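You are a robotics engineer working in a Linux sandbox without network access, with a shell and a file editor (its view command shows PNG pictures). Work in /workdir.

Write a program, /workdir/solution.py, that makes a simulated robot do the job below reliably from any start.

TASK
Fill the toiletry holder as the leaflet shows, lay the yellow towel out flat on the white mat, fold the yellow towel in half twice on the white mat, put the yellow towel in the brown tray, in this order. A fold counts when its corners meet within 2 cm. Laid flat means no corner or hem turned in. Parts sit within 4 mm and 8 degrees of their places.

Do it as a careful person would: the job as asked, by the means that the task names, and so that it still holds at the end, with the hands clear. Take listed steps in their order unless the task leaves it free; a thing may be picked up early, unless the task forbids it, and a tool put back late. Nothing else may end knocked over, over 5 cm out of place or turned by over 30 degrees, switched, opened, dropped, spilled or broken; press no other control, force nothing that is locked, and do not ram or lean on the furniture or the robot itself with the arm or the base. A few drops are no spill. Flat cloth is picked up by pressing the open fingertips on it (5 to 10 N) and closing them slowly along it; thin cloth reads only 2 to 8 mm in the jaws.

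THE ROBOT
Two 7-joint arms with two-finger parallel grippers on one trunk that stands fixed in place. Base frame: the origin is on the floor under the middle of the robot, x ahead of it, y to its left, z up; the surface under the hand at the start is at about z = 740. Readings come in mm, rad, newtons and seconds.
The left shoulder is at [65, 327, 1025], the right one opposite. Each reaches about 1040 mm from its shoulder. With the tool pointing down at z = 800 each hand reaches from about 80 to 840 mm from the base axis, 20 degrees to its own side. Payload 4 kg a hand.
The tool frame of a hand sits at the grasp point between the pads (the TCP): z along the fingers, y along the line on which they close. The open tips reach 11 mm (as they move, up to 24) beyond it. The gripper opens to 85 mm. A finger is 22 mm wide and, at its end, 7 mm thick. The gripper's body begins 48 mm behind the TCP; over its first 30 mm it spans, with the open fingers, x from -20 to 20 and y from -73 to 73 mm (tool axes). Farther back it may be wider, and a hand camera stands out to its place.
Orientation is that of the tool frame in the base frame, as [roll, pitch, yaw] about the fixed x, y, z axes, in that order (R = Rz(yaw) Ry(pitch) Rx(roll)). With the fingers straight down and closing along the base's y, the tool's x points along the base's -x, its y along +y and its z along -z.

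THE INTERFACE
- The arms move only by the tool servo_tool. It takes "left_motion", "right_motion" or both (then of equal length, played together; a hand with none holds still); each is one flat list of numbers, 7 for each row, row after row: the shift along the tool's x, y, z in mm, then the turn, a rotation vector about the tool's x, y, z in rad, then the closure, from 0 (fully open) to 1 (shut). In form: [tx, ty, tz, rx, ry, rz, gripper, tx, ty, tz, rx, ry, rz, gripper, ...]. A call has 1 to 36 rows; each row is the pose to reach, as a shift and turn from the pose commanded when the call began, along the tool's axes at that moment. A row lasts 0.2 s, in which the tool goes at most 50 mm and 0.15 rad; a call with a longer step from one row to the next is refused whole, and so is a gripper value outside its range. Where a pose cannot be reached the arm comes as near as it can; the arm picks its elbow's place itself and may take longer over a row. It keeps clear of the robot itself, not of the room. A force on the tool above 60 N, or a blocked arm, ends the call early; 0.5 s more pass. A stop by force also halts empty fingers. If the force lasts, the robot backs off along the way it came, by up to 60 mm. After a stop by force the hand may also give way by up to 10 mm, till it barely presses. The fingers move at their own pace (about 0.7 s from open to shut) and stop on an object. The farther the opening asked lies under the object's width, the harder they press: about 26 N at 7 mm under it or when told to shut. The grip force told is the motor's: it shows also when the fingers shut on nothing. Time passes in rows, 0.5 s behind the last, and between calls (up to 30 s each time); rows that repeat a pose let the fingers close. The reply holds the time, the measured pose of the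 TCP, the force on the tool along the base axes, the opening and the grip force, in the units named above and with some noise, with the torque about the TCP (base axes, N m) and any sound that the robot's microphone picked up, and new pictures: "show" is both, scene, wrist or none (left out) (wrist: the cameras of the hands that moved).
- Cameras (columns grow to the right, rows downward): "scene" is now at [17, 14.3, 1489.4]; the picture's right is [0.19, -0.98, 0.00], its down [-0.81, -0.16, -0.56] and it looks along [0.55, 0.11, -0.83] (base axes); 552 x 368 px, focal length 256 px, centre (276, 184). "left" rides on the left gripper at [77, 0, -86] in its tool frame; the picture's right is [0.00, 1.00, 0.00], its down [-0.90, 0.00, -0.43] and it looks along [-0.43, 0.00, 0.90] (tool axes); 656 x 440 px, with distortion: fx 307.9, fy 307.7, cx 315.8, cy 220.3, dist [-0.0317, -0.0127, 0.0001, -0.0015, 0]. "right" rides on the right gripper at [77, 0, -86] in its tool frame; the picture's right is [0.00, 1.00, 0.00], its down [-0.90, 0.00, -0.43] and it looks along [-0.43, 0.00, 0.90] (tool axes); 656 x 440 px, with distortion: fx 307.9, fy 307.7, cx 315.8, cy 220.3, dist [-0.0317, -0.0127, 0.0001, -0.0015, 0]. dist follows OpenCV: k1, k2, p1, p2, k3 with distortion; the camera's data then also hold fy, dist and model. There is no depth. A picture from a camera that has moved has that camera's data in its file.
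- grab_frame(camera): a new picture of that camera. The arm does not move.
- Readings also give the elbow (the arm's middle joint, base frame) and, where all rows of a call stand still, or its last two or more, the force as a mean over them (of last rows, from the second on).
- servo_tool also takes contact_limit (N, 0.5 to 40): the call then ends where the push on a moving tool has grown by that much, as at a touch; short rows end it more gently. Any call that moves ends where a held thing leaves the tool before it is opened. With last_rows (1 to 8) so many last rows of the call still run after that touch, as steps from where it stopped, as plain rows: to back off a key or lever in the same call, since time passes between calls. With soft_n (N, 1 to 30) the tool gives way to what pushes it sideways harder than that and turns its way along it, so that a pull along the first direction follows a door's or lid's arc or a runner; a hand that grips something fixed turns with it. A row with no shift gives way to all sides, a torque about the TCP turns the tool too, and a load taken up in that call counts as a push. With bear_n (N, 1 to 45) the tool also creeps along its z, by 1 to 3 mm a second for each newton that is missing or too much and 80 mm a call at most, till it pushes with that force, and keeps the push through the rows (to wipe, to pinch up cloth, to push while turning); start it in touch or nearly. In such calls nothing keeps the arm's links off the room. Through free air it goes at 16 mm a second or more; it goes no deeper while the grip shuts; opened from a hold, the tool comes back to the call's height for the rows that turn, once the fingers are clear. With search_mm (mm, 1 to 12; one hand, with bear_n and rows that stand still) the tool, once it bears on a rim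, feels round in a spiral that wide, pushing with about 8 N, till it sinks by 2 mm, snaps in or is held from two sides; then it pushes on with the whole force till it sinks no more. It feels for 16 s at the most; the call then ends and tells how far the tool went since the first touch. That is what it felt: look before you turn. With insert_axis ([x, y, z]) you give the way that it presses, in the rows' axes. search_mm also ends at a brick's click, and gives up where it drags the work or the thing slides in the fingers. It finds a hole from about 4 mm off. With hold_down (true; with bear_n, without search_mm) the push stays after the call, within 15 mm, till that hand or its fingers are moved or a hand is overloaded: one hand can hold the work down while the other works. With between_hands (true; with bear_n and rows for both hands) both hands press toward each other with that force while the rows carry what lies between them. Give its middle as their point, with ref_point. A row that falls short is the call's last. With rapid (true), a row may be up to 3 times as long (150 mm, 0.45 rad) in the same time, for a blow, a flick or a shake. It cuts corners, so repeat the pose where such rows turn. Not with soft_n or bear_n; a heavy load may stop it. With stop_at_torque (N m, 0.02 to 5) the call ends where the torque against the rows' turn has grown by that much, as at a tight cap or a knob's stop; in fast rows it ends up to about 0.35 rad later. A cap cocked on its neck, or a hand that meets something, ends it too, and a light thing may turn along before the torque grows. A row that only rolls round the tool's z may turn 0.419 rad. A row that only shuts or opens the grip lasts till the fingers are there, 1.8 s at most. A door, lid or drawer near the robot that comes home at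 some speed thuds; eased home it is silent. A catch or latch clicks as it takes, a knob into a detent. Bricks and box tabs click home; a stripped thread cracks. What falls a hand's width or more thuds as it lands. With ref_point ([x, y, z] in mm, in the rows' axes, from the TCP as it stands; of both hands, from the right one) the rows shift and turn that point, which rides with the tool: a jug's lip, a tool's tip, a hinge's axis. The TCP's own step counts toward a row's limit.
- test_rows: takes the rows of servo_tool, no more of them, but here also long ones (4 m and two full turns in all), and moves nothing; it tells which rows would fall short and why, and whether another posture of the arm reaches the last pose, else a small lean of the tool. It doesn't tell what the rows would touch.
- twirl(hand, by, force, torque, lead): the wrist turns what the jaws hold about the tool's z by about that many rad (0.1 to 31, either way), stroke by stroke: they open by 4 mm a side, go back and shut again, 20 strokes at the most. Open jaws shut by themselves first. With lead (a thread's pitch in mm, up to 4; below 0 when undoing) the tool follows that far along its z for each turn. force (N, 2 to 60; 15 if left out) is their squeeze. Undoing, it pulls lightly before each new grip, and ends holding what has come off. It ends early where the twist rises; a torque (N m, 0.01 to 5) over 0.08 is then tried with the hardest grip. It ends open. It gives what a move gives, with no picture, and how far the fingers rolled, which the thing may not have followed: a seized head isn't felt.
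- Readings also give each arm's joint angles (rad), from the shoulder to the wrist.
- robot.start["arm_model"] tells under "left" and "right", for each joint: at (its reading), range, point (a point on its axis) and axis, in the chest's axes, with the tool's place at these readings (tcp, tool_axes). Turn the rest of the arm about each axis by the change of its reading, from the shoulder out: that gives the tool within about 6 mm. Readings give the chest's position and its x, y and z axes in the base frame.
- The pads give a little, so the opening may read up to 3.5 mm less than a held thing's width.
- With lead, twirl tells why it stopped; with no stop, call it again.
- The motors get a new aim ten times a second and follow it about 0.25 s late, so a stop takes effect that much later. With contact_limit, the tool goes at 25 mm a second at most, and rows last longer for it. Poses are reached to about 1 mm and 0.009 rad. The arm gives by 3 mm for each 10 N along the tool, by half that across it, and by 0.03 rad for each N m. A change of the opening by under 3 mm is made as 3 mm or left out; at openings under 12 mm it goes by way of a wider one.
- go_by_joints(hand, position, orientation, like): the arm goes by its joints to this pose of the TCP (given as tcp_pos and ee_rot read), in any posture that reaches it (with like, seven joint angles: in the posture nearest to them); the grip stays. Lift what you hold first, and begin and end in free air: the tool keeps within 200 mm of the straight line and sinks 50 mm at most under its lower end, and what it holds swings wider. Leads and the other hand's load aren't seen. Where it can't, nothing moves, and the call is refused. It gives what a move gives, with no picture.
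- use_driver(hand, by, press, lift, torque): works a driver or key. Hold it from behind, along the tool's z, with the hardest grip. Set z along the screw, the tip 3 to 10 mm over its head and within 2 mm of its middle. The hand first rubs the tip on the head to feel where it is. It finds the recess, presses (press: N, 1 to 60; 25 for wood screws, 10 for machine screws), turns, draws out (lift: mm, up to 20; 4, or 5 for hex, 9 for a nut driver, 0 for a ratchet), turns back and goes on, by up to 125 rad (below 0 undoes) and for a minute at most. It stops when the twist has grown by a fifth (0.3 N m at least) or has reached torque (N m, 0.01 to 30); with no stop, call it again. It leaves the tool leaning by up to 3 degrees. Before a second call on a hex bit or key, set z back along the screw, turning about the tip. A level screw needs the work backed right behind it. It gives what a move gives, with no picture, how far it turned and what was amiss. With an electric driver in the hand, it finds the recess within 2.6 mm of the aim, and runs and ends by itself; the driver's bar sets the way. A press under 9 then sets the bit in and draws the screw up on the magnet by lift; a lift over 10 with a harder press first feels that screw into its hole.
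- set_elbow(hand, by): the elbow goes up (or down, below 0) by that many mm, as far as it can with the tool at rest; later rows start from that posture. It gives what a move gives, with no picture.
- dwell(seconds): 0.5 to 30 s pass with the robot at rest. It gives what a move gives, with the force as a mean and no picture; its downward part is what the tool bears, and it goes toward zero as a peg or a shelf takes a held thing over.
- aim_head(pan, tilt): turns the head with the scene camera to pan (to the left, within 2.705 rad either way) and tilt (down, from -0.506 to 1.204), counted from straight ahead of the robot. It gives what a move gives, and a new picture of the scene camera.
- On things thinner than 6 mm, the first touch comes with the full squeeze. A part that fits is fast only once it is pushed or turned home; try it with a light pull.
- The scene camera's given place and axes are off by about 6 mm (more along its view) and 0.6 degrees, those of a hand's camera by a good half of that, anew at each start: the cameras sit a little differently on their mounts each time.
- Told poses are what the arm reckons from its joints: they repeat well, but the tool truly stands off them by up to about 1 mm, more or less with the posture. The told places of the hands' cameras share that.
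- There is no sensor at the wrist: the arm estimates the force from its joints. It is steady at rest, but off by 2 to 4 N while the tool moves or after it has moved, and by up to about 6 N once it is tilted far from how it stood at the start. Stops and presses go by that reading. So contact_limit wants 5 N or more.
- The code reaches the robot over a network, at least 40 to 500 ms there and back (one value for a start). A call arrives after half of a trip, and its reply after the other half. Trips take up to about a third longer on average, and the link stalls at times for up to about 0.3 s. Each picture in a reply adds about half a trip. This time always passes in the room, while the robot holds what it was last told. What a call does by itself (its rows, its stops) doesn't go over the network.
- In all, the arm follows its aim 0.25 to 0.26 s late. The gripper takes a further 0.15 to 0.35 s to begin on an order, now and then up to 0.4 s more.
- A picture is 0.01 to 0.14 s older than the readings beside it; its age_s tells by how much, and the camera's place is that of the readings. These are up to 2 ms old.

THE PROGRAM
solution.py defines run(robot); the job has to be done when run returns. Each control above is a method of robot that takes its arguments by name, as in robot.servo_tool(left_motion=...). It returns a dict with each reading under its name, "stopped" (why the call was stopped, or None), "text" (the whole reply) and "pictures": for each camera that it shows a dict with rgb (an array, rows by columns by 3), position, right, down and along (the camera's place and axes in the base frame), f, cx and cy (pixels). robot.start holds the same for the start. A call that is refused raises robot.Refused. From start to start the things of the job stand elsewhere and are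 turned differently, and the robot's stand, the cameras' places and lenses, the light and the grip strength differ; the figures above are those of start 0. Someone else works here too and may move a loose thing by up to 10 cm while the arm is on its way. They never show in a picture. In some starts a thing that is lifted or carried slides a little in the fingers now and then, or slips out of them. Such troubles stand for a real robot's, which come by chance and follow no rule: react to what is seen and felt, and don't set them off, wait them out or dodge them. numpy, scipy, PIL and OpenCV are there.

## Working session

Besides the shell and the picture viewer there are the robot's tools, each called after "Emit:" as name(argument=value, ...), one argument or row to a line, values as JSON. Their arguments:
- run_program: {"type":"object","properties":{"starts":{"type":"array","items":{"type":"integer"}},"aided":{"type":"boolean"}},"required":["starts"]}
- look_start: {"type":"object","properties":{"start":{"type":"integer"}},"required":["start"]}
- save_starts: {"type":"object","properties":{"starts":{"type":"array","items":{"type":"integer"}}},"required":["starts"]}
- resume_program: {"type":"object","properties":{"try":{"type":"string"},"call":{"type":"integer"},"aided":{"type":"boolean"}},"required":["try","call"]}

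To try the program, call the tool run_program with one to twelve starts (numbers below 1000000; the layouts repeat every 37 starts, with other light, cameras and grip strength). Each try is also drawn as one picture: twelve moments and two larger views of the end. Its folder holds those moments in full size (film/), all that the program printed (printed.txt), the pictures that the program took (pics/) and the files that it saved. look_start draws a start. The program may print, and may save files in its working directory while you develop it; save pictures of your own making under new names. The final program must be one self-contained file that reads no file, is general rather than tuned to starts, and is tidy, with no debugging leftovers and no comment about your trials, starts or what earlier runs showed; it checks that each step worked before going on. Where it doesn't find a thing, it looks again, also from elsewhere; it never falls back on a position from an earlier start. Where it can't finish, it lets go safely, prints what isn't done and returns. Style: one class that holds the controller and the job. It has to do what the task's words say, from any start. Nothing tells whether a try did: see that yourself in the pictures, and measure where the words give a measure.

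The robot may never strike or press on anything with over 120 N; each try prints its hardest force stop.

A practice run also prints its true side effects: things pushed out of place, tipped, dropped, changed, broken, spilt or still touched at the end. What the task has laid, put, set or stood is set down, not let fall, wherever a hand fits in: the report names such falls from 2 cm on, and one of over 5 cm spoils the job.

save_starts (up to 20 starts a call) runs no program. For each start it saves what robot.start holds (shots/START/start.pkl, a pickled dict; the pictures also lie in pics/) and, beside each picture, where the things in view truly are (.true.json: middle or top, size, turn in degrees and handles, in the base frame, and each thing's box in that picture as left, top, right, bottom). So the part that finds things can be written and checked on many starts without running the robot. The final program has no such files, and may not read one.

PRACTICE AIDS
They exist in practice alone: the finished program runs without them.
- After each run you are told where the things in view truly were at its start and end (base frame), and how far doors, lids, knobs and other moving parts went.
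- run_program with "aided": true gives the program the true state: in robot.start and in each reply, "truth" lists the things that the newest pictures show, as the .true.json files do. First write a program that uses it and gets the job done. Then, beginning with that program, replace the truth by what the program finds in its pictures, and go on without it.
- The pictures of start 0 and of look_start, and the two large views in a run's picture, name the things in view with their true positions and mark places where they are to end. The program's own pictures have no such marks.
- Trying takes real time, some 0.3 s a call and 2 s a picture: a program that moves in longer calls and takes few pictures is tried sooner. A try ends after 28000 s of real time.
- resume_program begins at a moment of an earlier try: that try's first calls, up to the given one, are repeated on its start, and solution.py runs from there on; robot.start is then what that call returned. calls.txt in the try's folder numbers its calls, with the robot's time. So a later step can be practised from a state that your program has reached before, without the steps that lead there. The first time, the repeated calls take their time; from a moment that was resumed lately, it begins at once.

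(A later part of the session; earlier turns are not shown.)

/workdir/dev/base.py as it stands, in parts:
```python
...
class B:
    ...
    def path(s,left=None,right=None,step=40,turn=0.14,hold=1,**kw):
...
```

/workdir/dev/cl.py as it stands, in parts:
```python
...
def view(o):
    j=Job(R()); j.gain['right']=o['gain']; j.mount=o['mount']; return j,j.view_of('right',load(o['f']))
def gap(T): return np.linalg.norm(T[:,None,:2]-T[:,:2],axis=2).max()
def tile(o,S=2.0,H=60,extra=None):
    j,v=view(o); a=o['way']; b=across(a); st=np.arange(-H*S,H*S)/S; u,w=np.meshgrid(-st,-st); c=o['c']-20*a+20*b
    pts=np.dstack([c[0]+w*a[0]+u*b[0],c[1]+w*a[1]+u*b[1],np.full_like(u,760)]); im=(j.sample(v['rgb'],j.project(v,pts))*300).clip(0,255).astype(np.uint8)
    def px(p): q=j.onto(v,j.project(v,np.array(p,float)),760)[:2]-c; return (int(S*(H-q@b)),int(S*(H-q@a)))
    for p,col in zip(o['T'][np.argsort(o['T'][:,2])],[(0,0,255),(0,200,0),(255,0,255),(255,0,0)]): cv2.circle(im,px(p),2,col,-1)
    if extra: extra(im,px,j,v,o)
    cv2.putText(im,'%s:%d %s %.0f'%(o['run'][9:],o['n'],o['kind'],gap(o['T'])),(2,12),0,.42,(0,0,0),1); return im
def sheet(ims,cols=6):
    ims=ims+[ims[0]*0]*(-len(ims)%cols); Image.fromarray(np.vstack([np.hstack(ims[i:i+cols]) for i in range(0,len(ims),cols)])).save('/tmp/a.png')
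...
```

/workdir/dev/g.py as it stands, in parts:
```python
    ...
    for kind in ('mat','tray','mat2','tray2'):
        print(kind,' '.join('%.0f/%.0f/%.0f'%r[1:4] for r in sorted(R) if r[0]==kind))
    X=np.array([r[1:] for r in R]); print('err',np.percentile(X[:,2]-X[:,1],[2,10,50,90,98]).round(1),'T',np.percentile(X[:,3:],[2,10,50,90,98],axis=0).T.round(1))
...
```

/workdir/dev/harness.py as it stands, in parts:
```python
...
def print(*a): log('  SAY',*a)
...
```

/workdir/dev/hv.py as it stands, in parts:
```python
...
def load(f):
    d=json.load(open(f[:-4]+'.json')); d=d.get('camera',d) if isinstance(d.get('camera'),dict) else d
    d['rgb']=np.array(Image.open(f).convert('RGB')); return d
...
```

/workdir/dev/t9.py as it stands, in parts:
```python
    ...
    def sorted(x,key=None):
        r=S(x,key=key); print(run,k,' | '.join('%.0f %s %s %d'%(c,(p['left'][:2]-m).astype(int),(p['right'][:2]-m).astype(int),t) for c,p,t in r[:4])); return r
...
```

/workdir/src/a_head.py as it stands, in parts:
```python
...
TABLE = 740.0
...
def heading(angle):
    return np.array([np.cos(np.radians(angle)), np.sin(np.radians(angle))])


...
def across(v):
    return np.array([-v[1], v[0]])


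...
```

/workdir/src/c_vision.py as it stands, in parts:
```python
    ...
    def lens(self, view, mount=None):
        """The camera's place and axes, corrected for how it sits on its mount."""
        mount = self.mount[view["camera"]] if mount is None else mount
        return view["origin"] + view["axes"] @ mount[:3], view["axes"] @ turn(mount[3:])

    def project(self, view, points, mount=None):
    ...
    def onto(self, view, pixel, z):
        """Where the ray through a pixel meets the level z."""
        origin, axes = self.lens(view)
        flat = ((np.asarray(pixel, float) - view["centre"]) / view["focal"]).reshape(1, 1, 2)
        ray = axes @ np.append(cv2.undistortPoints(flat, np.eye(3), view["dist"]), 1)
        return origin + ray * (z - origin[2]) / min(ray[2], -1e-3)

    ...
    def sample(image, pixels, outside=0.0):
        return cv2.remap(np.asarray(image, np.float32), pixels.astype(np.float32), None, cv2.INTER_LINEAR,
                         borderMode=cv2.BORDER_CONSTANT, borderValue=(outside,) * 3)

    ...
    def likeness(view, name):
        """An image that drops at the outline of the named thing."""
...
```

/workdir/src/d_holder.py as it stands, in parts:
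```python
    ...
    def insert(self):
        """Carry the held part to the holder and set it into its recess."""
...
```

```bash
cd /workdir; cat dev/cl.py dev/x_all.py dev/harness.py dev/x_m.py dev/s2.sh; sed -n 1,110p src/c_vision.py
```

```text
import sys; sys.path.insert(0,'/workdir/dev')
from hv import *
def closes(runs):
    for f in sorted(sum([glob.glob(f'/workdir/runs/{r}*/log.txt') for r in runs],[])):
        run=f.split('/')[-2]; L=open(f).read().split('\n'); P=pics(run); j=Job(R()); j.mount={k:np.array(v) for k,v in eval([l for l in L if l.startswith('mount')][0][6:]).items()}
        rp=[n for n in sorted(P) if 'right' in P[n]]
        if not rp: continue
        j.view_of('right',load(P[rp[0]])); prev=None; stage=None; tag=None
        for l in L:
            if 'OUT from' in l: prev,stage=stage,(l.split('folds')[1].split()[0] if 'area 0.2' not in l else 'q')
            if '  REL' in l: tag={'before':'mat','n0':'tray','n1':'mat2'}.get(l.split()[1],'tray2')
            if 'round 1 done' in l: stage='x'
            m=re.match(r'  CLOSE (\d+) (\[.*?\]) (\[.*?\]) (.*)',l)
            if m:
                kind='mat' if prev=='1' else 'tray' if prev=='q' and last=='mat' else 'other'; last=kind
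                if tag: kind=tag
                if kind!='other': yield dict(run=run,n=int(m[1]),kind=kind,c=np.array(eval(m[2])),way=np.array(eval(m[3])),T=np.array(eval(m[4])),f=P[int(m[1])],gain=j.gain['right'],mount=j.mount)
def view(o):
    j=Job(R()); j.gain['right']=o['gain']; j.mount=o['mount']; return j,j.view_of('right',load(o['f']))
def gap(T): return np.linalg.norm(T[:,None,:2]-T[:,:2],axis=2).max()
def tile(o,S=2.0,H=60,extra=None):
    j,v=view(o); a=o['way']; b=across(a); st=np.arange(-H*S,H*S)/S; u,w=np.meshgrid(-st,-st); c=o['c']-20*a+20*b
    pts=np.dstack([c[0]+w*a[0]+u*b[0],c[1]+w*a[1]+u*b[1],np.full_like(u,760)]); im=(j.sample(v['rgb'],j.project(v,pts))*300).clip(0,255).astype(np.uint8)
    def px(p): q=j.onto(v,j.project(v,np.array(p,float)),760)[:2]-c; return (int(S*(H-q@b)),int(S*(H-q@a)))
    for p,col in zip(o['T'][np.argsort(o['T'][:,2])],[(0,0,255),(0,200,0),(255,0,255),(255,0,0)]): cv2.circle(im,px(p),2,col,-1)
    if extra: extra(im,px,j,v,o)
    cv2.putText(im,'%s:%d %s %.0f'%(o['run'][9:],o['n'],o['kind'],gap(o['T'])),(2,12),0,.42,(0,0,0),1); return im
def sheet(ims,cols=6):
    ims=ims+[ims[0]*0]*(-len(ims)%cols); Image.fromarray(np.vstack([np.hstack(ims[i:i+cols]) for i in range(0,len(ims),cols)])).save('/tmp/a.png')
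if __name__=='__main__':
    O=list(closes(sys.argv[2:])); pickle.dump(O,open('/tmp/cl.pkl','wb')); print(len(O)); sheet([tile(o) for o in O if o['kind']==sys.argv[1]])
TRACE=['find','fit','take','insert','best_grip','is_seated','track_holder','set_down','can_carry']
def main(j): j.run()


# ======== development harness
import pickle, time, functools, traceback, builtins
np.set_printoptions(precision=1, suppress=True, linewidth=250)
_log = open('log.txt', 'w')
def log(*a):
    builtins.print(*a, file=_log, flush=True)
def _short(x):
    if isinstance(x, dict):
        if 'hsv' in x: return '<%s %s>' % (x['camera'], x.get('n'))
        if 'place' in x and 'turn' in x: return '{%s yaw %.1f tilt %.1f %s}' % (x['place'], bearing(x['turn'][:, 0]), np.degrees(np.arccos(min(1, x['turn'][2, 2]))), ' '.join('%s %.2f' % (k, x[k]) for k in ('score', 'support') if k in x))
        return '{' + ', '.join('%s: %s' % (k, _short(v)) for k, v in x.items()) + '}'
    if isinstance(x, (list, tuple)): return '[' + ', '.join(_short(v) for v in x[:8]) + ']'
    if isinstance(x, np.ndarray): return str(x).replace('\n', '') if x.size < 17 else '<arr>'
    if isinstance(x, float): return '%.2f' % x
    return '<fn>' if callable(x) else str(x)
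class Proxy:
    def __init__(s, r): s.r = r; s.start = r.start; s.Refused = r.Refused; s.n = 0; s.tape = []; s.truth = {}; s.t0 = time.time(); s.see(r.start)
    def see(s, rep):
        T = rep.get('truth', []); T = T['things'] if isinstance(T, dict) else T
        for t in T:
            if t['name'] == 'yellow towel' and s.truth.get(t['name']) != t: log('      TOWEL', np.array(t['own_corners']).astype(int).tolist(), t['lies_open'], t['top_z'])
            elif t['name'] in s.truth and 'foot_top_z' in t and 'foot_top_z' in s.truth[t['name']] and s.truth[t['name']]['centre'] != t['centre']: log('      TRUE', t['name'], t['centre'], t['yaw'], t['tilt'])
            if t['name'] not in s.truth or 'centre' in t or 'centre' not in s.truth[t['name']]: s.truth[t['name']] = t
    def __getattr__(s, name):
        def f(**kw):
            rep = getattr(s.r, name)(**kw); s.n += 1
            if name == 'test_rows': log(s.n, 'test', rep['text'][:400].replace('\n', ' / '), int(time.time() - s.t0)); return rep
            hs = [h for h in HANDS if h + '_motion' in kw or kw.get('hand') == h]
            log(s.n, name[:5], {k: v for k, v in kw.items() if 'motion' not in k and k not in ('like', 'orientation', 'position')} or '', ' | '.join('%s n%d p%s F%s w%s g%s' % (h[0], len(kw.get(h + '_motion', [])) // 7, rep[h + '_tcp_pos'], rep[h + '_ft_force'], rep[h + '_gripper_width'], rep[h + '_grip_force']) for h in hs), (rep.get('stopped') or '')[:70].replace('stopped in ','').replace('the force on the tool changed by as much','touch'), rep.get('clock'), int(time.time() - s.t0))
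            for l in rep['text'].split('\n'):
                if not l.startswith(('clock', 'left_', 'right_', 'left joints', 'right joints', 'chest', 'head', 'truth')) and l.strip() and l!='taken' and l!=rep.get('stopped'): log('    >', l[:260])
            s.see(rep)
            return rep
        return f
def _trace(name):
    f = getattr(Job, name)
    def g(self, *a, **k):
        try: r = f(self, *a, **k)
        except Setback as e:
            log('  !', name, _short(a), e); raise
        log('  .', name, _short(a), '->', _short(r)); return r
    setattr(Job, name, g)
for _n in TRACE: _trace(_n)
_look = Job.look
def _look2(self, c):
    v = _look(self, c); v['n'] = self.robot.n; return v
Job.look = _look2
KEEP=('opening','gain','mount','seen','filled','held','towel','pinched','tried')
def checkpoint(j): pickle.dump({k: getattr(j, k) for k in KEEP}, open('state_%d.pkl' % j.robot.n, 'wb'))
_vt = Job.view_towel
def _vt2(j):
    checkpoint(j); n0=j.robot.n; o = _vt(j); C=j.corners(o); T=np.array(j.robot.truth.get('yellow towel',{}).get('own_corners',np.zeros((4,3))))
    log('  OUT from %d area %.2f'%(n0,j.area(o)/290**2),'box',j.box(o)[2].round(),'fill %.2f'%(j.area(o)/j.box(o)[2].prod()),'rel',(j.box(o)[0]-j.seen['mat']['place'][:2]).round(),'hems',np.linalg.norm(C-np.roll(C,-1,0),axis=1).round(),'tips',j.tips(o)[1].round(),'folds',j.folds(o),
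        'gaps',sorted(int(round(np.linalg.norm(T[i,:2]-T[k,:2]))) for i in range(4) for k in range(i)),'open',j.robot.truth.get('yellow towel',{}).get('lies_open'))
    return o
Job.view_towel = _vt2
_cm = Job.clear_mat
def _cm2(j): checkpoint(j); log('  CLEAR from %d room %.0f'%(j.robot.n,j.room_on_mat())); _cm(j); log('  CLEARED room %.0f'%j.room_on_mat(),_short(j.seen['holder']))
Job.clear_mat = _cm2
def print(*a): log('  SAY',*a)
def run(robot):
    j = Job(Proxy(robot))
    if 'STATE' in globals():
        import base64; j.robot.n=STATE[0]; j.__dict__.update(pickle.loads(base64.b64decode(STATE[1])))
    try: main(j)
    except Exception: traceback.print_exc(file=_log); builtins.print(traceback.format_exc()[-120:])
    log('mount', {k: v.round(2).tolist() for k, v in j.mount.items()}); _log.flush()
TRACE=['can_carry']
def TT(j): return np.array(j.robot.truth['yellow towel']['own_corners'])
def rel(j,o,tag):
    m,ax,sd=j.box(o); T=TT(j)[ORDER]; D=np.linalg.norm(T[:,None,:2]-T[:,:2],axis=2).max()
    log('  REL',tag,'box',sd.round().tolist(),((T[1:,:2]-T[0,:2])@ax.T).round().astype(int).tolist(),(T[:,2]-740).astype(int).tolist(),'max %.0f'%D)
    c=j.corners(o)[1]; j.make_room('right')
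    j.travel('right',j.vantage('right',c,930),830); j.look('right')
    log('  CLOSE',j.robot.n,c.round(1).tolist(),ax[0].round(3).tolist(),TT(j).tolist())
    try:
        pose=j.vantage('right',c-110*across(ax[0])-20*ax[0],910)
        if j.clearance(pose)>8: j.move({'right':[pose]}); j.look('right'); log('  SIDE',j.robot.n,c.round(1).tolist(),ax[0].round(3).tolist(),TT(j).tolist())
    except Setback as e: log('  SAY',e)
def main(j):
    cn=Job.corner_near
    def cn2(j,v,*a):
        r=cn(j,v,*a); log('  CORNER',v['camera'],r.round(1).tolist()); return r
    Job.corner_near=cn2; put=Job.put_in_tray; haul=Job.haul; wj=Job.work_jaws; fs=Job.fold
    def traced(f,j,o,tag,way=None):
        def say(t):
            T=TT(j)[ORDER]; p=j.pose('right'); w=heading(p[3]+90)
            log('  '+tag,t,'w%.0f,%.0f z%.0f'%(j.width('left'),j.width('right'),p[2]-740),p[4:6].round(),'F%.0f'%j.state['right_ft_force'][2],np.c_[(T[:,:2]-p[:2])@np.array([w,across(w)]).T,T[:,2]-740].round().astype(int).tolist())
        def h2(s,*a,**k): r=haul(s,*a,**k); say('haul'); return r
        def w2(s,*a,**k): r=wj(s,*a,**k); say('jaws'); return r
        Job.haul=h2; Job.work_jaws=w2
        try: f(j,o)
        finally: Job.haul=haul; Job.work_jaws=wj
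    def fs2(j,o,n):
        global ORDER
        if n==1: return fs(j,o,n)
        T=TT(j); k=np.argsort(T[:,0]); ORDER=sorted(k[:2],key=lambda i:-T[i,2])+sorted(k[2:],key=lambda i:T[i,2]); m,ax,sd=j.box(o)
        log('  PRE',np.c_[(T[ORDER,:2]-m)@ax.T,T[ORDER,2]-740].round().astype(int).tolist(),'box',sd.round().tolist(),'order',[int(i) for i in ORDER])
        traced(lambda j,o:fs(j,o,2),j,o,'TRF'); T=TT(j)[ORDER]
        log('  END',((T[1:,:2]-T[0,:2])@ax.T).round().astype(int).tolist(),(T[:,2]-740).astype(int).tolist(),'max %.0f'%np.linalg.norm(T[:,None,:2]-T[:,:2],axis=2).max())
    def put2(j,o):
        def short(t):
            T=TT(j)[ORDER]; log('  STEP',t,(T[1:,:2]-T[0,:2]).round().astype(int).tolist(),'max %.0f'%np.linalg.norm(T[:,None,:2]-T[:,:2],axis=2).max())
        rel(j,o,'before'); traced(put,j,o,'TRC'); o=vt(j); short('A'); j.draw_flat(o); o=vt(j); rel(j,o,'n0 tray')
        def release(j,stage,way):
            j.carry([stage(56,18,-6)],step=4); j.work_jaws({'right':[16,*np.linspace(16,60,10),60]},way,sink=4)
        Job.release=release
        traced(put,j,o,'TRC'); o=vt(j); short('C'); j.draw_flat(o); o=vt(j); rel(j,o,'n2 tray')
        raise KeyboardInterrupt
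    Job.put_in_tray=put2; Job.fold=fs2
    vt=Job.view_towel
    def vt2(j):
        if time.time()-j.robot.t0>LIMIT: raise KeyboardInterrupt
        return vt(j)
    Job.view_towel=vt2
    try: whole(j)
    except KeyboardInterrupt: log('  SAY out of time')
LIMIT=850
def whole(j):
    j.survey(); j.tend_towel(); log('  SAY Done')
#!/bin/bash
# s2.sh run : one line of steps per start, then the corner offsets
for f in /workdir/runs/$1*/log.txt; do echo -n "$(basename $(dirname $f)) $(grep -E '^[0-9]+ ' $f | tail -1 | awk '{print $1, $NF"s"}'): "; grep -E "OUT|SAY|Error|Refused" $f | grep -v "raise " | sed -E 's/.*OUT from ([0-9]+) area ([0-9.]+) box \[ *([0-9]+)\. +([0-9]+)\.\] fill ([0-9.]+).*folds ([A-Za-z0-9]+).*/\1:\2,\3x\4,\6/; s/None/-/; s/ *SAY (Trying again: )?/!/' | cut -c1-110 | tr '\n' ' '; echo; done; python3 /workdir/dev/gaps.py /workdir/runs/$1*/log.txt
    # ---------------------------------------------------------------- cameras

    def look(self, camera):
        reply = self.robot.grab_frame(camera=camera)
        self.state.update(reply)
        return self.view_of(camera, reply["pictures"][camera])

    def view_of(self, camera, picture):
        """A picture in white light, with its camera's data."""
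        dist = picture.get("dist")
        view = {"camera": camera, "origin": np.array(picture["position"], float),
                "axes": np.array([picture[k] for k in ("right", "down", "along")], float).T,
                "focal": np.array([picture["f"], picture.get("fy") or picture["f"]], float),
                "centre": np.array([picture["cx"], picture["cy"]], float),
                "dist": np.zeros(5) if dist is None else np.array(dist, float)}
        rgb = cv2.GaussianBlur(np.asarray(picture["rgb"], np.float32) / 255, (0, 0), 0.6)
        if camera not in self.gain:
            table = self.from_above(view, rgb, (650, 50), 600, TABLE, 8).reshape(-1, 3)
            table = table[table[:, 1] > 0.24]
            redness = table[:, 0] / table[:, 1]
            self.gain[camera] = TABLE_RGB / np.median(table[redness < np.percentile(redness, 8) + 0.05], axis=0)
        view["rgb"] = (rgb * self.gain[camera]).astype(np.float32)
        view["hsv"] = cv2.cvtColor(view["rgb"], cv2.COLOR_RGB2HSV)
        view["glare"] = rgb[..., 0] > 0.96
        return view

    def lens(self, view, mount=None):
        """The camera's place and axes, corrected for how it sits on its mount."""
        mount = self.mount[view["camera"]] if mount is None else mount
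        return view["origin"] + view["axes"] @ mount[:3], view["axes"] @ turn(mount[3:])

    def project(self, view, points, mount=None):
        origin, axes = self.lens(view, mount)
        local = (points - origin) @ axes
        x, y = np.moveaxis(local[..., :2] / np.maximum(local[..., 2:], 1e-3), -1, 0).clip(-1.6, 1.6)
        k1, k2, p1, p2, k3 = view["dist"]
        r = np.minimum(x * x + y * y, 2.0)
        radial = 1 + r * (k1 + r * (k2 + r * k3))
        return view["centre"] + view["focal"] * np.stack(
            [x * radial + 2 * p1 * x * y + p2 * (r + 2 * x * x), y * radial + p1 * (r + 2 * y * y) + 2 * p2 * x * y], -1)

    def onto(self, view, pixel, z):
        """Where the ray through a pixel meets the level z."""
        origin, axes = self.lens(view)
        flat = ((np.asarray(pixel, float) - view["centre"]) / view["focal"]).reshape(1, 1, 2)
        ray = axes @ np.append(cv2.undistortPoints(flat, np.eye(3), view["dist"]), 1)
        return origin + ray * (z - origin[2]) / min(ray[2], -1e-3)

    @staticmethod
    def sample(image, pixels, outside=0.0):
        return cv2.remap(np.asarray(image, np.float32), pixels.astype(np.float32), None, cv2.INTER_LINEAR,
                         borderMode=cv2.BORDER_CONSTANT, borderValue=(outside,) * 3)

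    def from_above(self, view, image, middle, half, z, scale, outside=0.0):
        """The image laid on the level z; columns run along x and rows along y."""
        steps = np.arange(-round(half / scale), round(half / scale) + 1) * scale
        x, y = np.meshgrid(middle[0] + steps, middle[1] + steps)
        return self.sample(image, self.project(view, np.stack([x, y, np.full_like(x, z, float)], -1)), outside)

    @staticmethod
    def mask(view, name, strict=True):
        """Where a view shows the colour of the named thing."""
        hue, tolerance, pale, strong, dark = COLOURS[name]
        h, s, v = np.moveaxis(view["hsv"], -1, 0)
        if not strict:
            tolerance, pale, strong = 2 * tolerance, 0.7 * pale, 1.2 * strong
        mask = (abs(wrap(h - hue)) <= tolerance) & (s >= pale) & (s <= strong) & (v >= dark)
        if name == "orange":
            mask |= (abs(h - 29) <= 4) & (s > 0.5) & (v >= dark)  # yellower where the light falls on it
        if name in ("holder", "towel"):
            mask |= view["glare"] & (h > hue) & (h < 80) & (s > 0.6 * pale)  # greener where the red is overexposed
        if name == "holder" and strict and mask.any():
            mask &= v > 0.66 * np.percentile(v[mask], 80)  # its recesses are darker
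        return mask

    @staticmethod
    def likeness(view, name):
        """An image that drops at the outline of the named thing."""
        rgb = view["rgb"]
        if name == "mat":
            return rgb[..., 0] / 2
        chroma = rgb.max(-1) - rgb.min(-1)
        off = np.radians(abs(wrap(view["hsv"][..., 0] - COLOURS[name][0])))
        if name in ("holder", "towel", "tray"):
            return chroma * np.cos(off)
        return np.maximum(chroma * (np.cos(off) - 1.5 * np.sin(off)), -0.02)

    # ---------------------------------------------------------------- finding rigid things

    @staticmethod
    def rests(name):
        """For each side that a thing can lie on, the upright one first, the turns that it can have."""
        half, full = range(0, 180, 10), range(0, 360, 12)
        sides = {"soap": [((0, 0, 0), half), ((90, 0, 0), half), ((0, 90, 0), half)],
                 "holder": [((0, 0, 0), range(0, 360, 4))], "tray": [((0, 0, 0), range(-45, 45, 4))],
                 "mat": [((0, 0, 0), range(-12, 13, 3))]}.get(name, [((0, 0, 0), [0]), ((0, 90, 0), full)])
        return [[turn(yaw * UP) @ turn(side) for yaw in yaws] for side, yaws in sides]

    @staticmethod
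    def recess(name):
        """The rim of a part's recess, in the holder's frame."""
        if name == "soap":
            rim = np.array([[26, 11, 0], [-26, 11, 0], [-26, -11, 0], [26, -11, 0]])
        else:
            rim = ring(17, 0)
        return rim + [*LEAFLET[name], HOLDER_SIZE[2] / 2]

    def spot(self, view, name, rests, near, within):
        """The place and turn at which the thing's silhouette best covers its colour, or None."""
        mask = self.mask(view, name)
```

```bash
cd /workdir; ls /tmp/cl.pkl || python3 dev/cl.py mat 076 078 080 082 090 091 093; cat > dev/g2.py <<'E'
import sys; sys.path.insert(0,'/workdir/dev')
from cl import *
O=pickle.load(open('/tmp/cl.pkl','rb'))
def measure(self,view,corner,way,N=30,cap=0.09,lam=0.018,floor=0.02,lo=70,thr=0.36,mix=0.5):
    axes = np.array([way, -across(way)])
    steps = np.arange(-80, 20, 0.5)
    grid = corner + np.stack(np.meshgrid(steps, steps, indexing="ij"), -1) @ axes
    pixels = self.project(view, np.dstack([grid, np.full(grid.shape[:2], TABLE + 28)]))
    r,g,b=np.moveaxis(self.sample(view["rgb"], pixels),-1,0)
    yellow = self.sample(self.likeness(view, "towel"), pixels)
    yellow /= np.median(yellow[60:100, 60:100])
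    cloth = g-b-0.6*(r-g).clip(0)
    cloth /= np.median(cloth[60:100, 60:100])
    yellow=yellow*np.clip(cloth/np.maximum(yellow,0.05)/0.6,0,1)
    def hem(image):
        image = gaussian_filter1d(image, 2, axis=1)
        def drop(reach): return np.roll(image, reach, 0) - np.roll(image, -reach, 0)
        edge = np.clip((drop(2) - np.clip(np.roll(drop(2),5,0),0,None) - floor) / cap, 0, 1) * (np.roll(image, 3, 0) > 0.4)
        total = np.zeros_like(edge)
        for _ in range(N):
            total = edge + maximum_filter1d(np.roll(total, 2, 1), 3, axis=0)
        return total / N
    a,b=hem(yellow),hem(yellow.T).T
    score = (1-mix)*(a+b)+2*mix*np.minimum(a,b) - lam * (steps[:, None] + steps)
    score[:lo]=score[:,:lo]=-9
    top = np.unravel_index(score.argmax(), score.shape)
    T=self.onto(view,pixels[top],TABLE+28)
    beyond=pixels[top[0]-4:,top[1]-4:][yellow[top[0]-4:,top[1]-4:]>thr][::3]
    if not len(beyond): return 0,T,T
    origin,ax=self.lens(view); flat=cv2.undistortPoints(((beyond-view["centre"])/view["focal"]).reshape(-1,1,2),np.eye(3),view["dist"])[:,0]; rays=np.c_[flat,np.ones(len(flat))]@ax.T
    P=origin+rays*((TABLE+16-origin[2])/rays[:,2:])
    d=np.linalg.norm(((P-T)[:,:2]@axes.T).clip(0),axis=1)
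    return d.max(),T,P[d.argmax()]
def ev(V,show=True,**k):
    R=[]
    for o,(j,v) in zip(O,V):
        g,T,E=measure(j,v,o['c'],o['way'],**k); o['res']=(g,T,E)
        t=o['T']; A=np.array([o['way'],-across(o['way'])]); top=t[t[:,2].argmax()]; d=(t[:,:2]-top[:2])@A.T; vis=np.linalg.norm(d.clip(0),axis=1).max()
        R.append((o['kind'][:3],gap(t),vis,g,*((T-top)[:2]@A.T)))
    for kind in ('mat','tra'):
        X=np.array([r[1:] for r in R if r[0]==kind]); good=X[:,0]<=20; bad=(X[:,0]>20)&(X[:,0]<60)
        print(k,kind,good.sum(),bad.sum(),[(t,int((X[good,2]>t).sum()),int((X[bad,2]<=t).sum())) for t in (16,18,20,22)])
        if show: print(kind,' '.join('%.0f/%.0f/%.0f'%r[1:4] for r in sorted(R) if r[0]==kind))
    return R
if __name__=='__main__':
    V=[view(o) for o in O]
    for k in (dict(mix=0),dict(mix=1),dict(mix=1,lam=0.012),dict(mix=1,lam=0.008),dict(mix=.5,lam=0.012),dict(mix=1,lam=0.012,N=22),dict(mix=1,lam=0.012,cap=0.14)): ev(V,False,**k)
    R=ev(V,mix=1,lam=0.012); X=np.array([r[1:] for r in R])
    def ex(im,px,j,v,o):
        g,T,E=o['res']; cv2.circle(im,px(T),5,(255,255,255),1); cv2.circle(im,px(E),5,(0,0,0),1); cv2.putText(im,'%.0f'%g,(2,28),0,.45,(255,255,255),1)
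    bad=np.argsort(-abs(X[:,2]-X[:,0])*(X[:,0]<32))[:24]; sheet([tile(O[i],extra=ex) for i in bad])
E
time python3 dev/g2.py
```

```text
/tmp/cl.pkl
{'mix': 0} mat 66 32 [(16, 23, 6), (18, 16, 8), (20, 10, 11), (22, 5, 15)]
{'mix': 0} tra 39 64 [(16, 12, 18), (18, 6, 20), (20, 4, 23), (22, 4, 27)]
{'mix': 1} mat 66 32 [(16, 20, 6), (18, 12, 8), (20, 6, 11), (22, 2, 17)]
{'mix': 1} tra 39 64 [(16, 9, 30), (18, 1, 33), (20, 0, 35), (22, 0, 39)]
{'mix': 1, 'lam': 0.012} mat 66 32 [(16, 19, 6), (18, 12, 8), (20, 6, 12), (22, 2, 18)]
{'mix': 1, 'lam': 0.012} tra 39 64 [(16, 9, 30), (18, 1, 33), (20, 0, 35), (22, 0, 40)]
{'mix': 1, 'lam': 0.008} mat 66 32 [(16, 19, 7), (18, 12, 9), (20, 6, 13), (22, 1, 18)]
{'mix': 1, 'lam': 0.008} tra 39 64 [(16, 9, 34), (18, 1, 37), (20, 0, 40), (22, 0, 45)]
{'mix': 0.5, 'lam': 0.012} mat 66 32 [(16, 20, 6), (18, 12, 8), (20, 6, 12), (22, 2, 17)]
{'mix': 0.5, 'lam': 0.012} tra 39 64 [(16, 9, 30), (18, 1, 33), (20, 0, 35), (22, 0, 40)]
{'mix': 1, 'lam': 0.012, 'N': 22} mat 66 32 [(16, 19, 7), (18, 12, 9), (20, 6, 13), (22, 1, 18)]
{'mix': 1, 'lam': 0.012, 'N': 22} tra 39 64 [(16, 9, 31), (18, 1, 34), (20, 0, 37), (22, 0, 42)]
{'mix': 1, 'lam': 0.012, 'cap': 0.14} mat 66 32 [(16, 17, 9), (18, 8, 10), (20, 3, 12), (22, 1, 18)]
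{'mix': 1, 'lam': 0.012, 'cap': 0.14} tra 39 64 [(16, 9, 32), (18, 1, 34), (20, 0, 37), (22, 0, 42)]
{'mix': 1, 'lam': 0.012} mat 66 32 [(16, 19, 6), (18, 12, 8), (20, 6, 12), (22, 2, 18)]
mat 9/7/5 9/5/7 9/9/11 10/9/11 10/4/5 10/6/7 10/6/8 10/10/12 10/10/11 10/3/3 10/7/8 11/10/13 11/9/9 11/7/3 11/5/3 11/9/11 11/8/10 12/12/15 12/9/9 12/12/14 13/12/1 13/10/12 13/9/1 14/7/9 14/13/16 14/5/6 14/6/7 14/8/10 14/14/17 14/9/11 15/5/6 15/14/16 15/14/16 15/9/10 15/12/14 16/12/39 16/8/9 16/16/18 16/6/7 16/9/10 16/11/11 16/16/19 16/8/9 16/16/17 16/9/9 17/17/18 17/15/16 17/17/19 17/17/19 17/17/21 17/9/12 17/11/13 17/12/15 18/15/17 18/18/19 18/14/9 18/18/21 18/18/23 18/18/15 19/15/16 19/19/19 19/19/20 19/19/21 19/7/1 20/12/15 20/8/2 20/20/27 20/20/20 20/20/21 21/18/20 21/21/22 21/21/19 21/21/21 22/21/2 22/19/19 22/20/13 22/22/22 23/23/23 23/23/22 24/24/24 24/24/27 24/24/25 25/20/23 25/25/25 25/25/26 25/25/27 27/27/22 28/21/9 29/19/2 29/28/17 29/29/33 31/29/2 31/10/2 31/31/33 32/32/17 33/33/34 37/24/25 43/24/29 62/20/1 145/145/3 162/162/1
{'mix': 1, 'lam': 0.012} tra 39 64 [(16, 9, 30), (18, 1, 33), (20, 0, 35), (22, 0, 40)]
tra 5/3/4 8/8/11 8/2/3 9/9/10 9/4/2 9/9/9 9/8/1 10/8/8 10/5/6 11/9/10 11/11/10 11/6/7 11/10/13 12/11/10 12/10/12 12/12/12 13/13/14 13/8/10 13/9/9 13/13/14 15/15/17 15/12/2 15/13/4 15/15/16 15/14/17 16/16/17 16/16/18 16/5/5 17/12/11 17/17/17 17/3/4 17/7/7 17/5/6 17/17/19 18/15/17 18/15/17 18/3/3 18/4/4 20/5/9 20/20/23 20/20/21 20/6/9 20/20/22 20/5/2 20/20/25 21/21/21 21/10/1 21/21/24 21/21/25 21/21/24 22/7/7 23/13/1 23/8/9 23/23/24 23/3/4 23/22/20 23/21/2 24/20/2 24/24/28 25/25/27 25/21/14 25/7/4 25/24/26 26/26/21 27/7/9 27/27/37 27/27/28 27/24/2 28/6/8 28/16/3 28/28/29 29/25/3 29/9/2 29/29/30 29/13/18 30/30/33 31/28/21 31/31/33 31/28/34 31/31/31 32/11/1 32/31/1 33/31/2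 33/7/1 34/34/37 35/15/19 36/34/24 36/20/1 37/36/18 38/12/1 39/28/8 40/16/18 41/5/8 44/44/55 46/46/45 48/12/4 48/2/1 50/27/37 52/28/30 53/53/52 55/10/10 55/6/6 57/13/15 75/10/2 92/92/1 116/25/8 139/139/11 161/160/3 165/165/2
real	1m20.812s
user	1m18.941s
sys	0m1.746s
```

View /tmp/a.png

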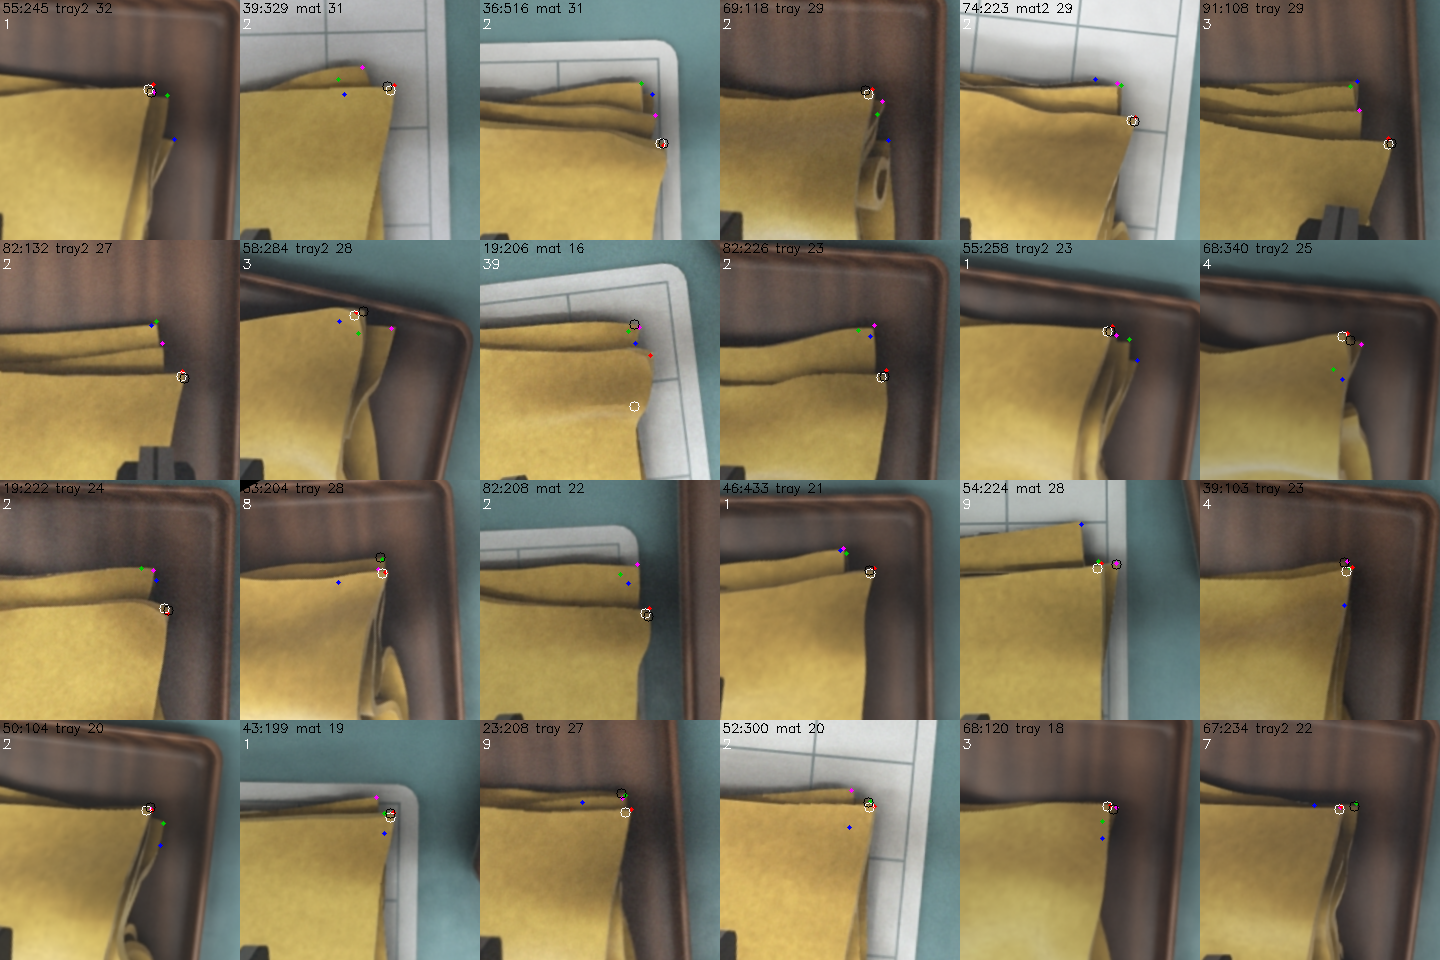

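```bash
cd /workdir; cat > dev/g3.py <<'E'
import sys; sys.path.insert(0,'/workdir/dev')
from cl import *
O=pickle.load(open('/tmp/cl.pkl','rb'))
def measure(self,view,corner,way,N=30,cap=0.11,lam=0.018,floor=0.02,lo=70,thr=0.36,mix=0.5,angs=(22,45,68),reach=45):
    axes = np.array([way, -across(way)])
    steps = np.arange(-80, 30, 0.5)
    grid = np.stack(np.meshgrid(steps, steps, indexing="ij"), -1)
    pixels = self.project(view, np.dstack([corner + grid @ axes, np.full(grid.shape[:2], TABLE + 24)]))
    r,g,b=np.moveaxis(self.sample(view["rgb"], pixels),-1,0)
    yellow = self.sample(self.likeness(view, "towel"), pixels)
    yellow /= np.median(yellow[60:100, 60:100])
    cloth = g-b-0.6*(r-g).clip(0)
    cloth /= np.median(cloth[60:100, 60:100])
    yellow=np.minimum(yellow,cloth/0.6)
    def hem(image):
        image = gaussian_filter1d(image, 2, axis=1)
        def drop(reach): return np.roll(image, reach, 0) - np.roll(image, -reach, 0)
        edge = np.clip((drop(2) - np.clip(np.roll(drop(2),5,0),0,None) - floor) / cap, 0, 1) * (np.roll(image, 3, 0) > 0.4)
        total = np.zeros_like(edge)
        for _ in range(N):
            total = edge + maximum_filter1d(np.roll(total, 2, 1), 3, axis=0)
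        return total / N
    a,b=hem(yellow),hem(yellow.T).T
    score = (1-mix)*(a+b)+2*mix*np.minimum(a,b) - lam * grid.sum(-1)
    score[:lo]=score[:,:lo]=-9
    T = grid.reshape(-1,2)[score.argmax()]
    lab=cv2.connectedComponents(cv2.morphologyEx(np.uint8(yellow>thr),cv2.MORPH_OPEN,np.ones((4,4))))[1]
    P=grid[(lab==lab[80,80])&((grid-T).min(-1)>-reach)]
    if not len(P): P=T[None]
    E=np.array([T]+[P[(P@heading(x)).argmax()] for x in angs])
    return np.linalg.norm(E[:,None]-E,axis=2).max(),np.c_[corner+E@axes,np.full(len(E),TABLE+24)]
def ev(V,show=True,**k):
    R=[]
    for o,(j,v) in zip(O,V):
        g,E=measure(j,v,o['c'],o['way'],**k); o['res']=(g,E)
        R.append((o['kind'][:3],gap(o['T']),g))
    for kind in ('mat','tra'):
        X=np.array([r[1:] for r in R if r[0]==kind]); good=X[:,0]<=20; bad=(X[:,0]>20)&(X[:,0]<40)
        print(k,kind,good.sum(),bad.sum(),[(t,int((X[good,1]>t).sum()),int((X[bad,1]<=t).sum())) for t in (16,18,19,20,21,22)])
        if show: print(kind,' '.join('%.0f/%.0f'%r[1:3] for r in sorted(R) if r[0]==kind))
    return R
if __name__=='__main__':
    V=[view(o) for o in O]
    for k in (dict(angs=(15,45,75)),dict(angs=(30,45,60)),dict(angs=(18,45,62))): ev(V,False,**k)
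    R=ev(V); X=np.array([r[1:] for r in R])
    def ex(im,px,j,v,o):
        g,E=o['res']
        for i,p in enumerate(E): cv2.circle(im,px(p),5,(255*(i==0),)*3,1)
        cv2.putText(im,'%.0f'%g,(2,28),0,.45,(255,255,255),1)
    bad=np.argsort(-abs(X[:,1]-X[:,0])*(X[:,0]<32)*((X[:,0]>20)!=(X[:,1]>19)))[:24]; sheet([tile(O[i],extra=ex) for i in bad])
E
time OMP_NUM_THREADS=1 python3 dev/g3.py
```

```text
{'angs': (15, 45, 75)} mat 66 31 [(16, 24, 2), (18, 17, 2), (19, 12, 2), (20, 8, 3), (21, 5, 6), (22, 4, 8)]
{'angs': (15, 45, 75)} tra 39 53 [(16, 11, 12), (18, 9, 12), (19, 3, 13), (20, 2, 15), (21, 1, 17), (22, 1, 19)]
{'angs': (30, 45, 60)} mat 66 31 [(16, 24, 2), (18, 17, 3), (19, 12, 4), (20, 7, 4), (21, 5, 6), (22, 4, 8)]
{'angs': (30, 45, 60)} tra 39 53 [(16, 11, 14), (18, 9, 16), (19, 3, 17), (20, 2, 18), (21, 1, 20), (22, 1, 21)]
{'angs': (18, 45, 62)} mat 66 31 [(16, 24, 2), (18, 17, 2), (19, 12, 2), (20, 8, 3), (21, 5, 6), (22, 4, 8)]
{'angs': (18, 45, 62)} tra 39 53 [(16, 11, 14), (18, 9, 14), (19, 3, 15), (20, 2, 17), (21, 1, 19), (22, 1, 20)]
{} mat 66 31 [(16, 24, 2), (18, 17, 3), (19, 12, 4), (20, 8, 4), (21, 5, 6), (22, 4, 8)]
mat 9/9 9/9 9/12 10/12 10/6 10/8 10/9 10/12 10/12 10/4 10/9 11/14 11/11 11/3 11/5 11/12 11/11 12/16 12/11 12/16 13/14 13/12 13/14 14/10 14/17 14/8 14/9 14/11 14/19 14/13 15/7 15/17 15/18 15/11 15/16 16/40 16/11 16/18 16/8 16/12 16/13 16/20 16/10 16/19 16/11 17/19 17/19 17/20 17/20 17/18 17/13 17/15 17/17 18/19 18/21 18/17 18/23 18/24 18/20 19/17 19/20 19/22 19/23 19/3 20/16 20/14 20/30 20/22 20/22 21/21 21/32 21/21 21/23 22/24 22/21 22/23 22/23 23/24 23/23 24/25 24/30 24/27 25/25 25/28 25/27 25/28 27/2 28/28 29/18 29/33 29/35 31/32 31/19 31/35 32/4 33/36 37/26 43/31 62/26 145/5 162/2
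{} tra 39 53 [(16, 11, 14), (18, 9, 15), (19, 3, 16), (20, 2, 18), (21, 1, 20), (22, 1, 21)]
tra 5/5 8/41 8/4 9/12 9/9 9/10 9/11 10/10 10/6 11/11 11/11 11/7 11/14 12/13 12/13 12/14 13/16 13/10 13/12 13/15 15/18 15/16 15/17 15/18 15/19 16/18 16/15 16/6 17/3 17/19 17/4 17/7 17/7 17/21 18/20 18/19 18/4 18/5 20/10 20/23 20/25 20/9 20/23 20/10 20/27 21/23 21/19 21/25 21/25 21/26 22/9 23/12 23/11 23/26 23/6 23/21 23/26 24/23 24/30 25/28 25/25 25/10 25/27 26/32 27/10 27/39 27/29 27/2 28/8 28/20 28/30 29/34 29/3 29/60 29/19 30/34 31/33 31/35 31/53 31/59 32/10 32/34 33/54 33/13 34/39 35/21 36/36 36/16 37/42 38/14 39/43 40/20 41/9 44/57 46/34 48/15 48/2 50/58 52/32 53/55 55/10 55/8 57/15 75/13 92/3 116/35 139/12 161/20 165/2
real	0m49.505s
user	0m47.343s
sys	0m1.940s
```

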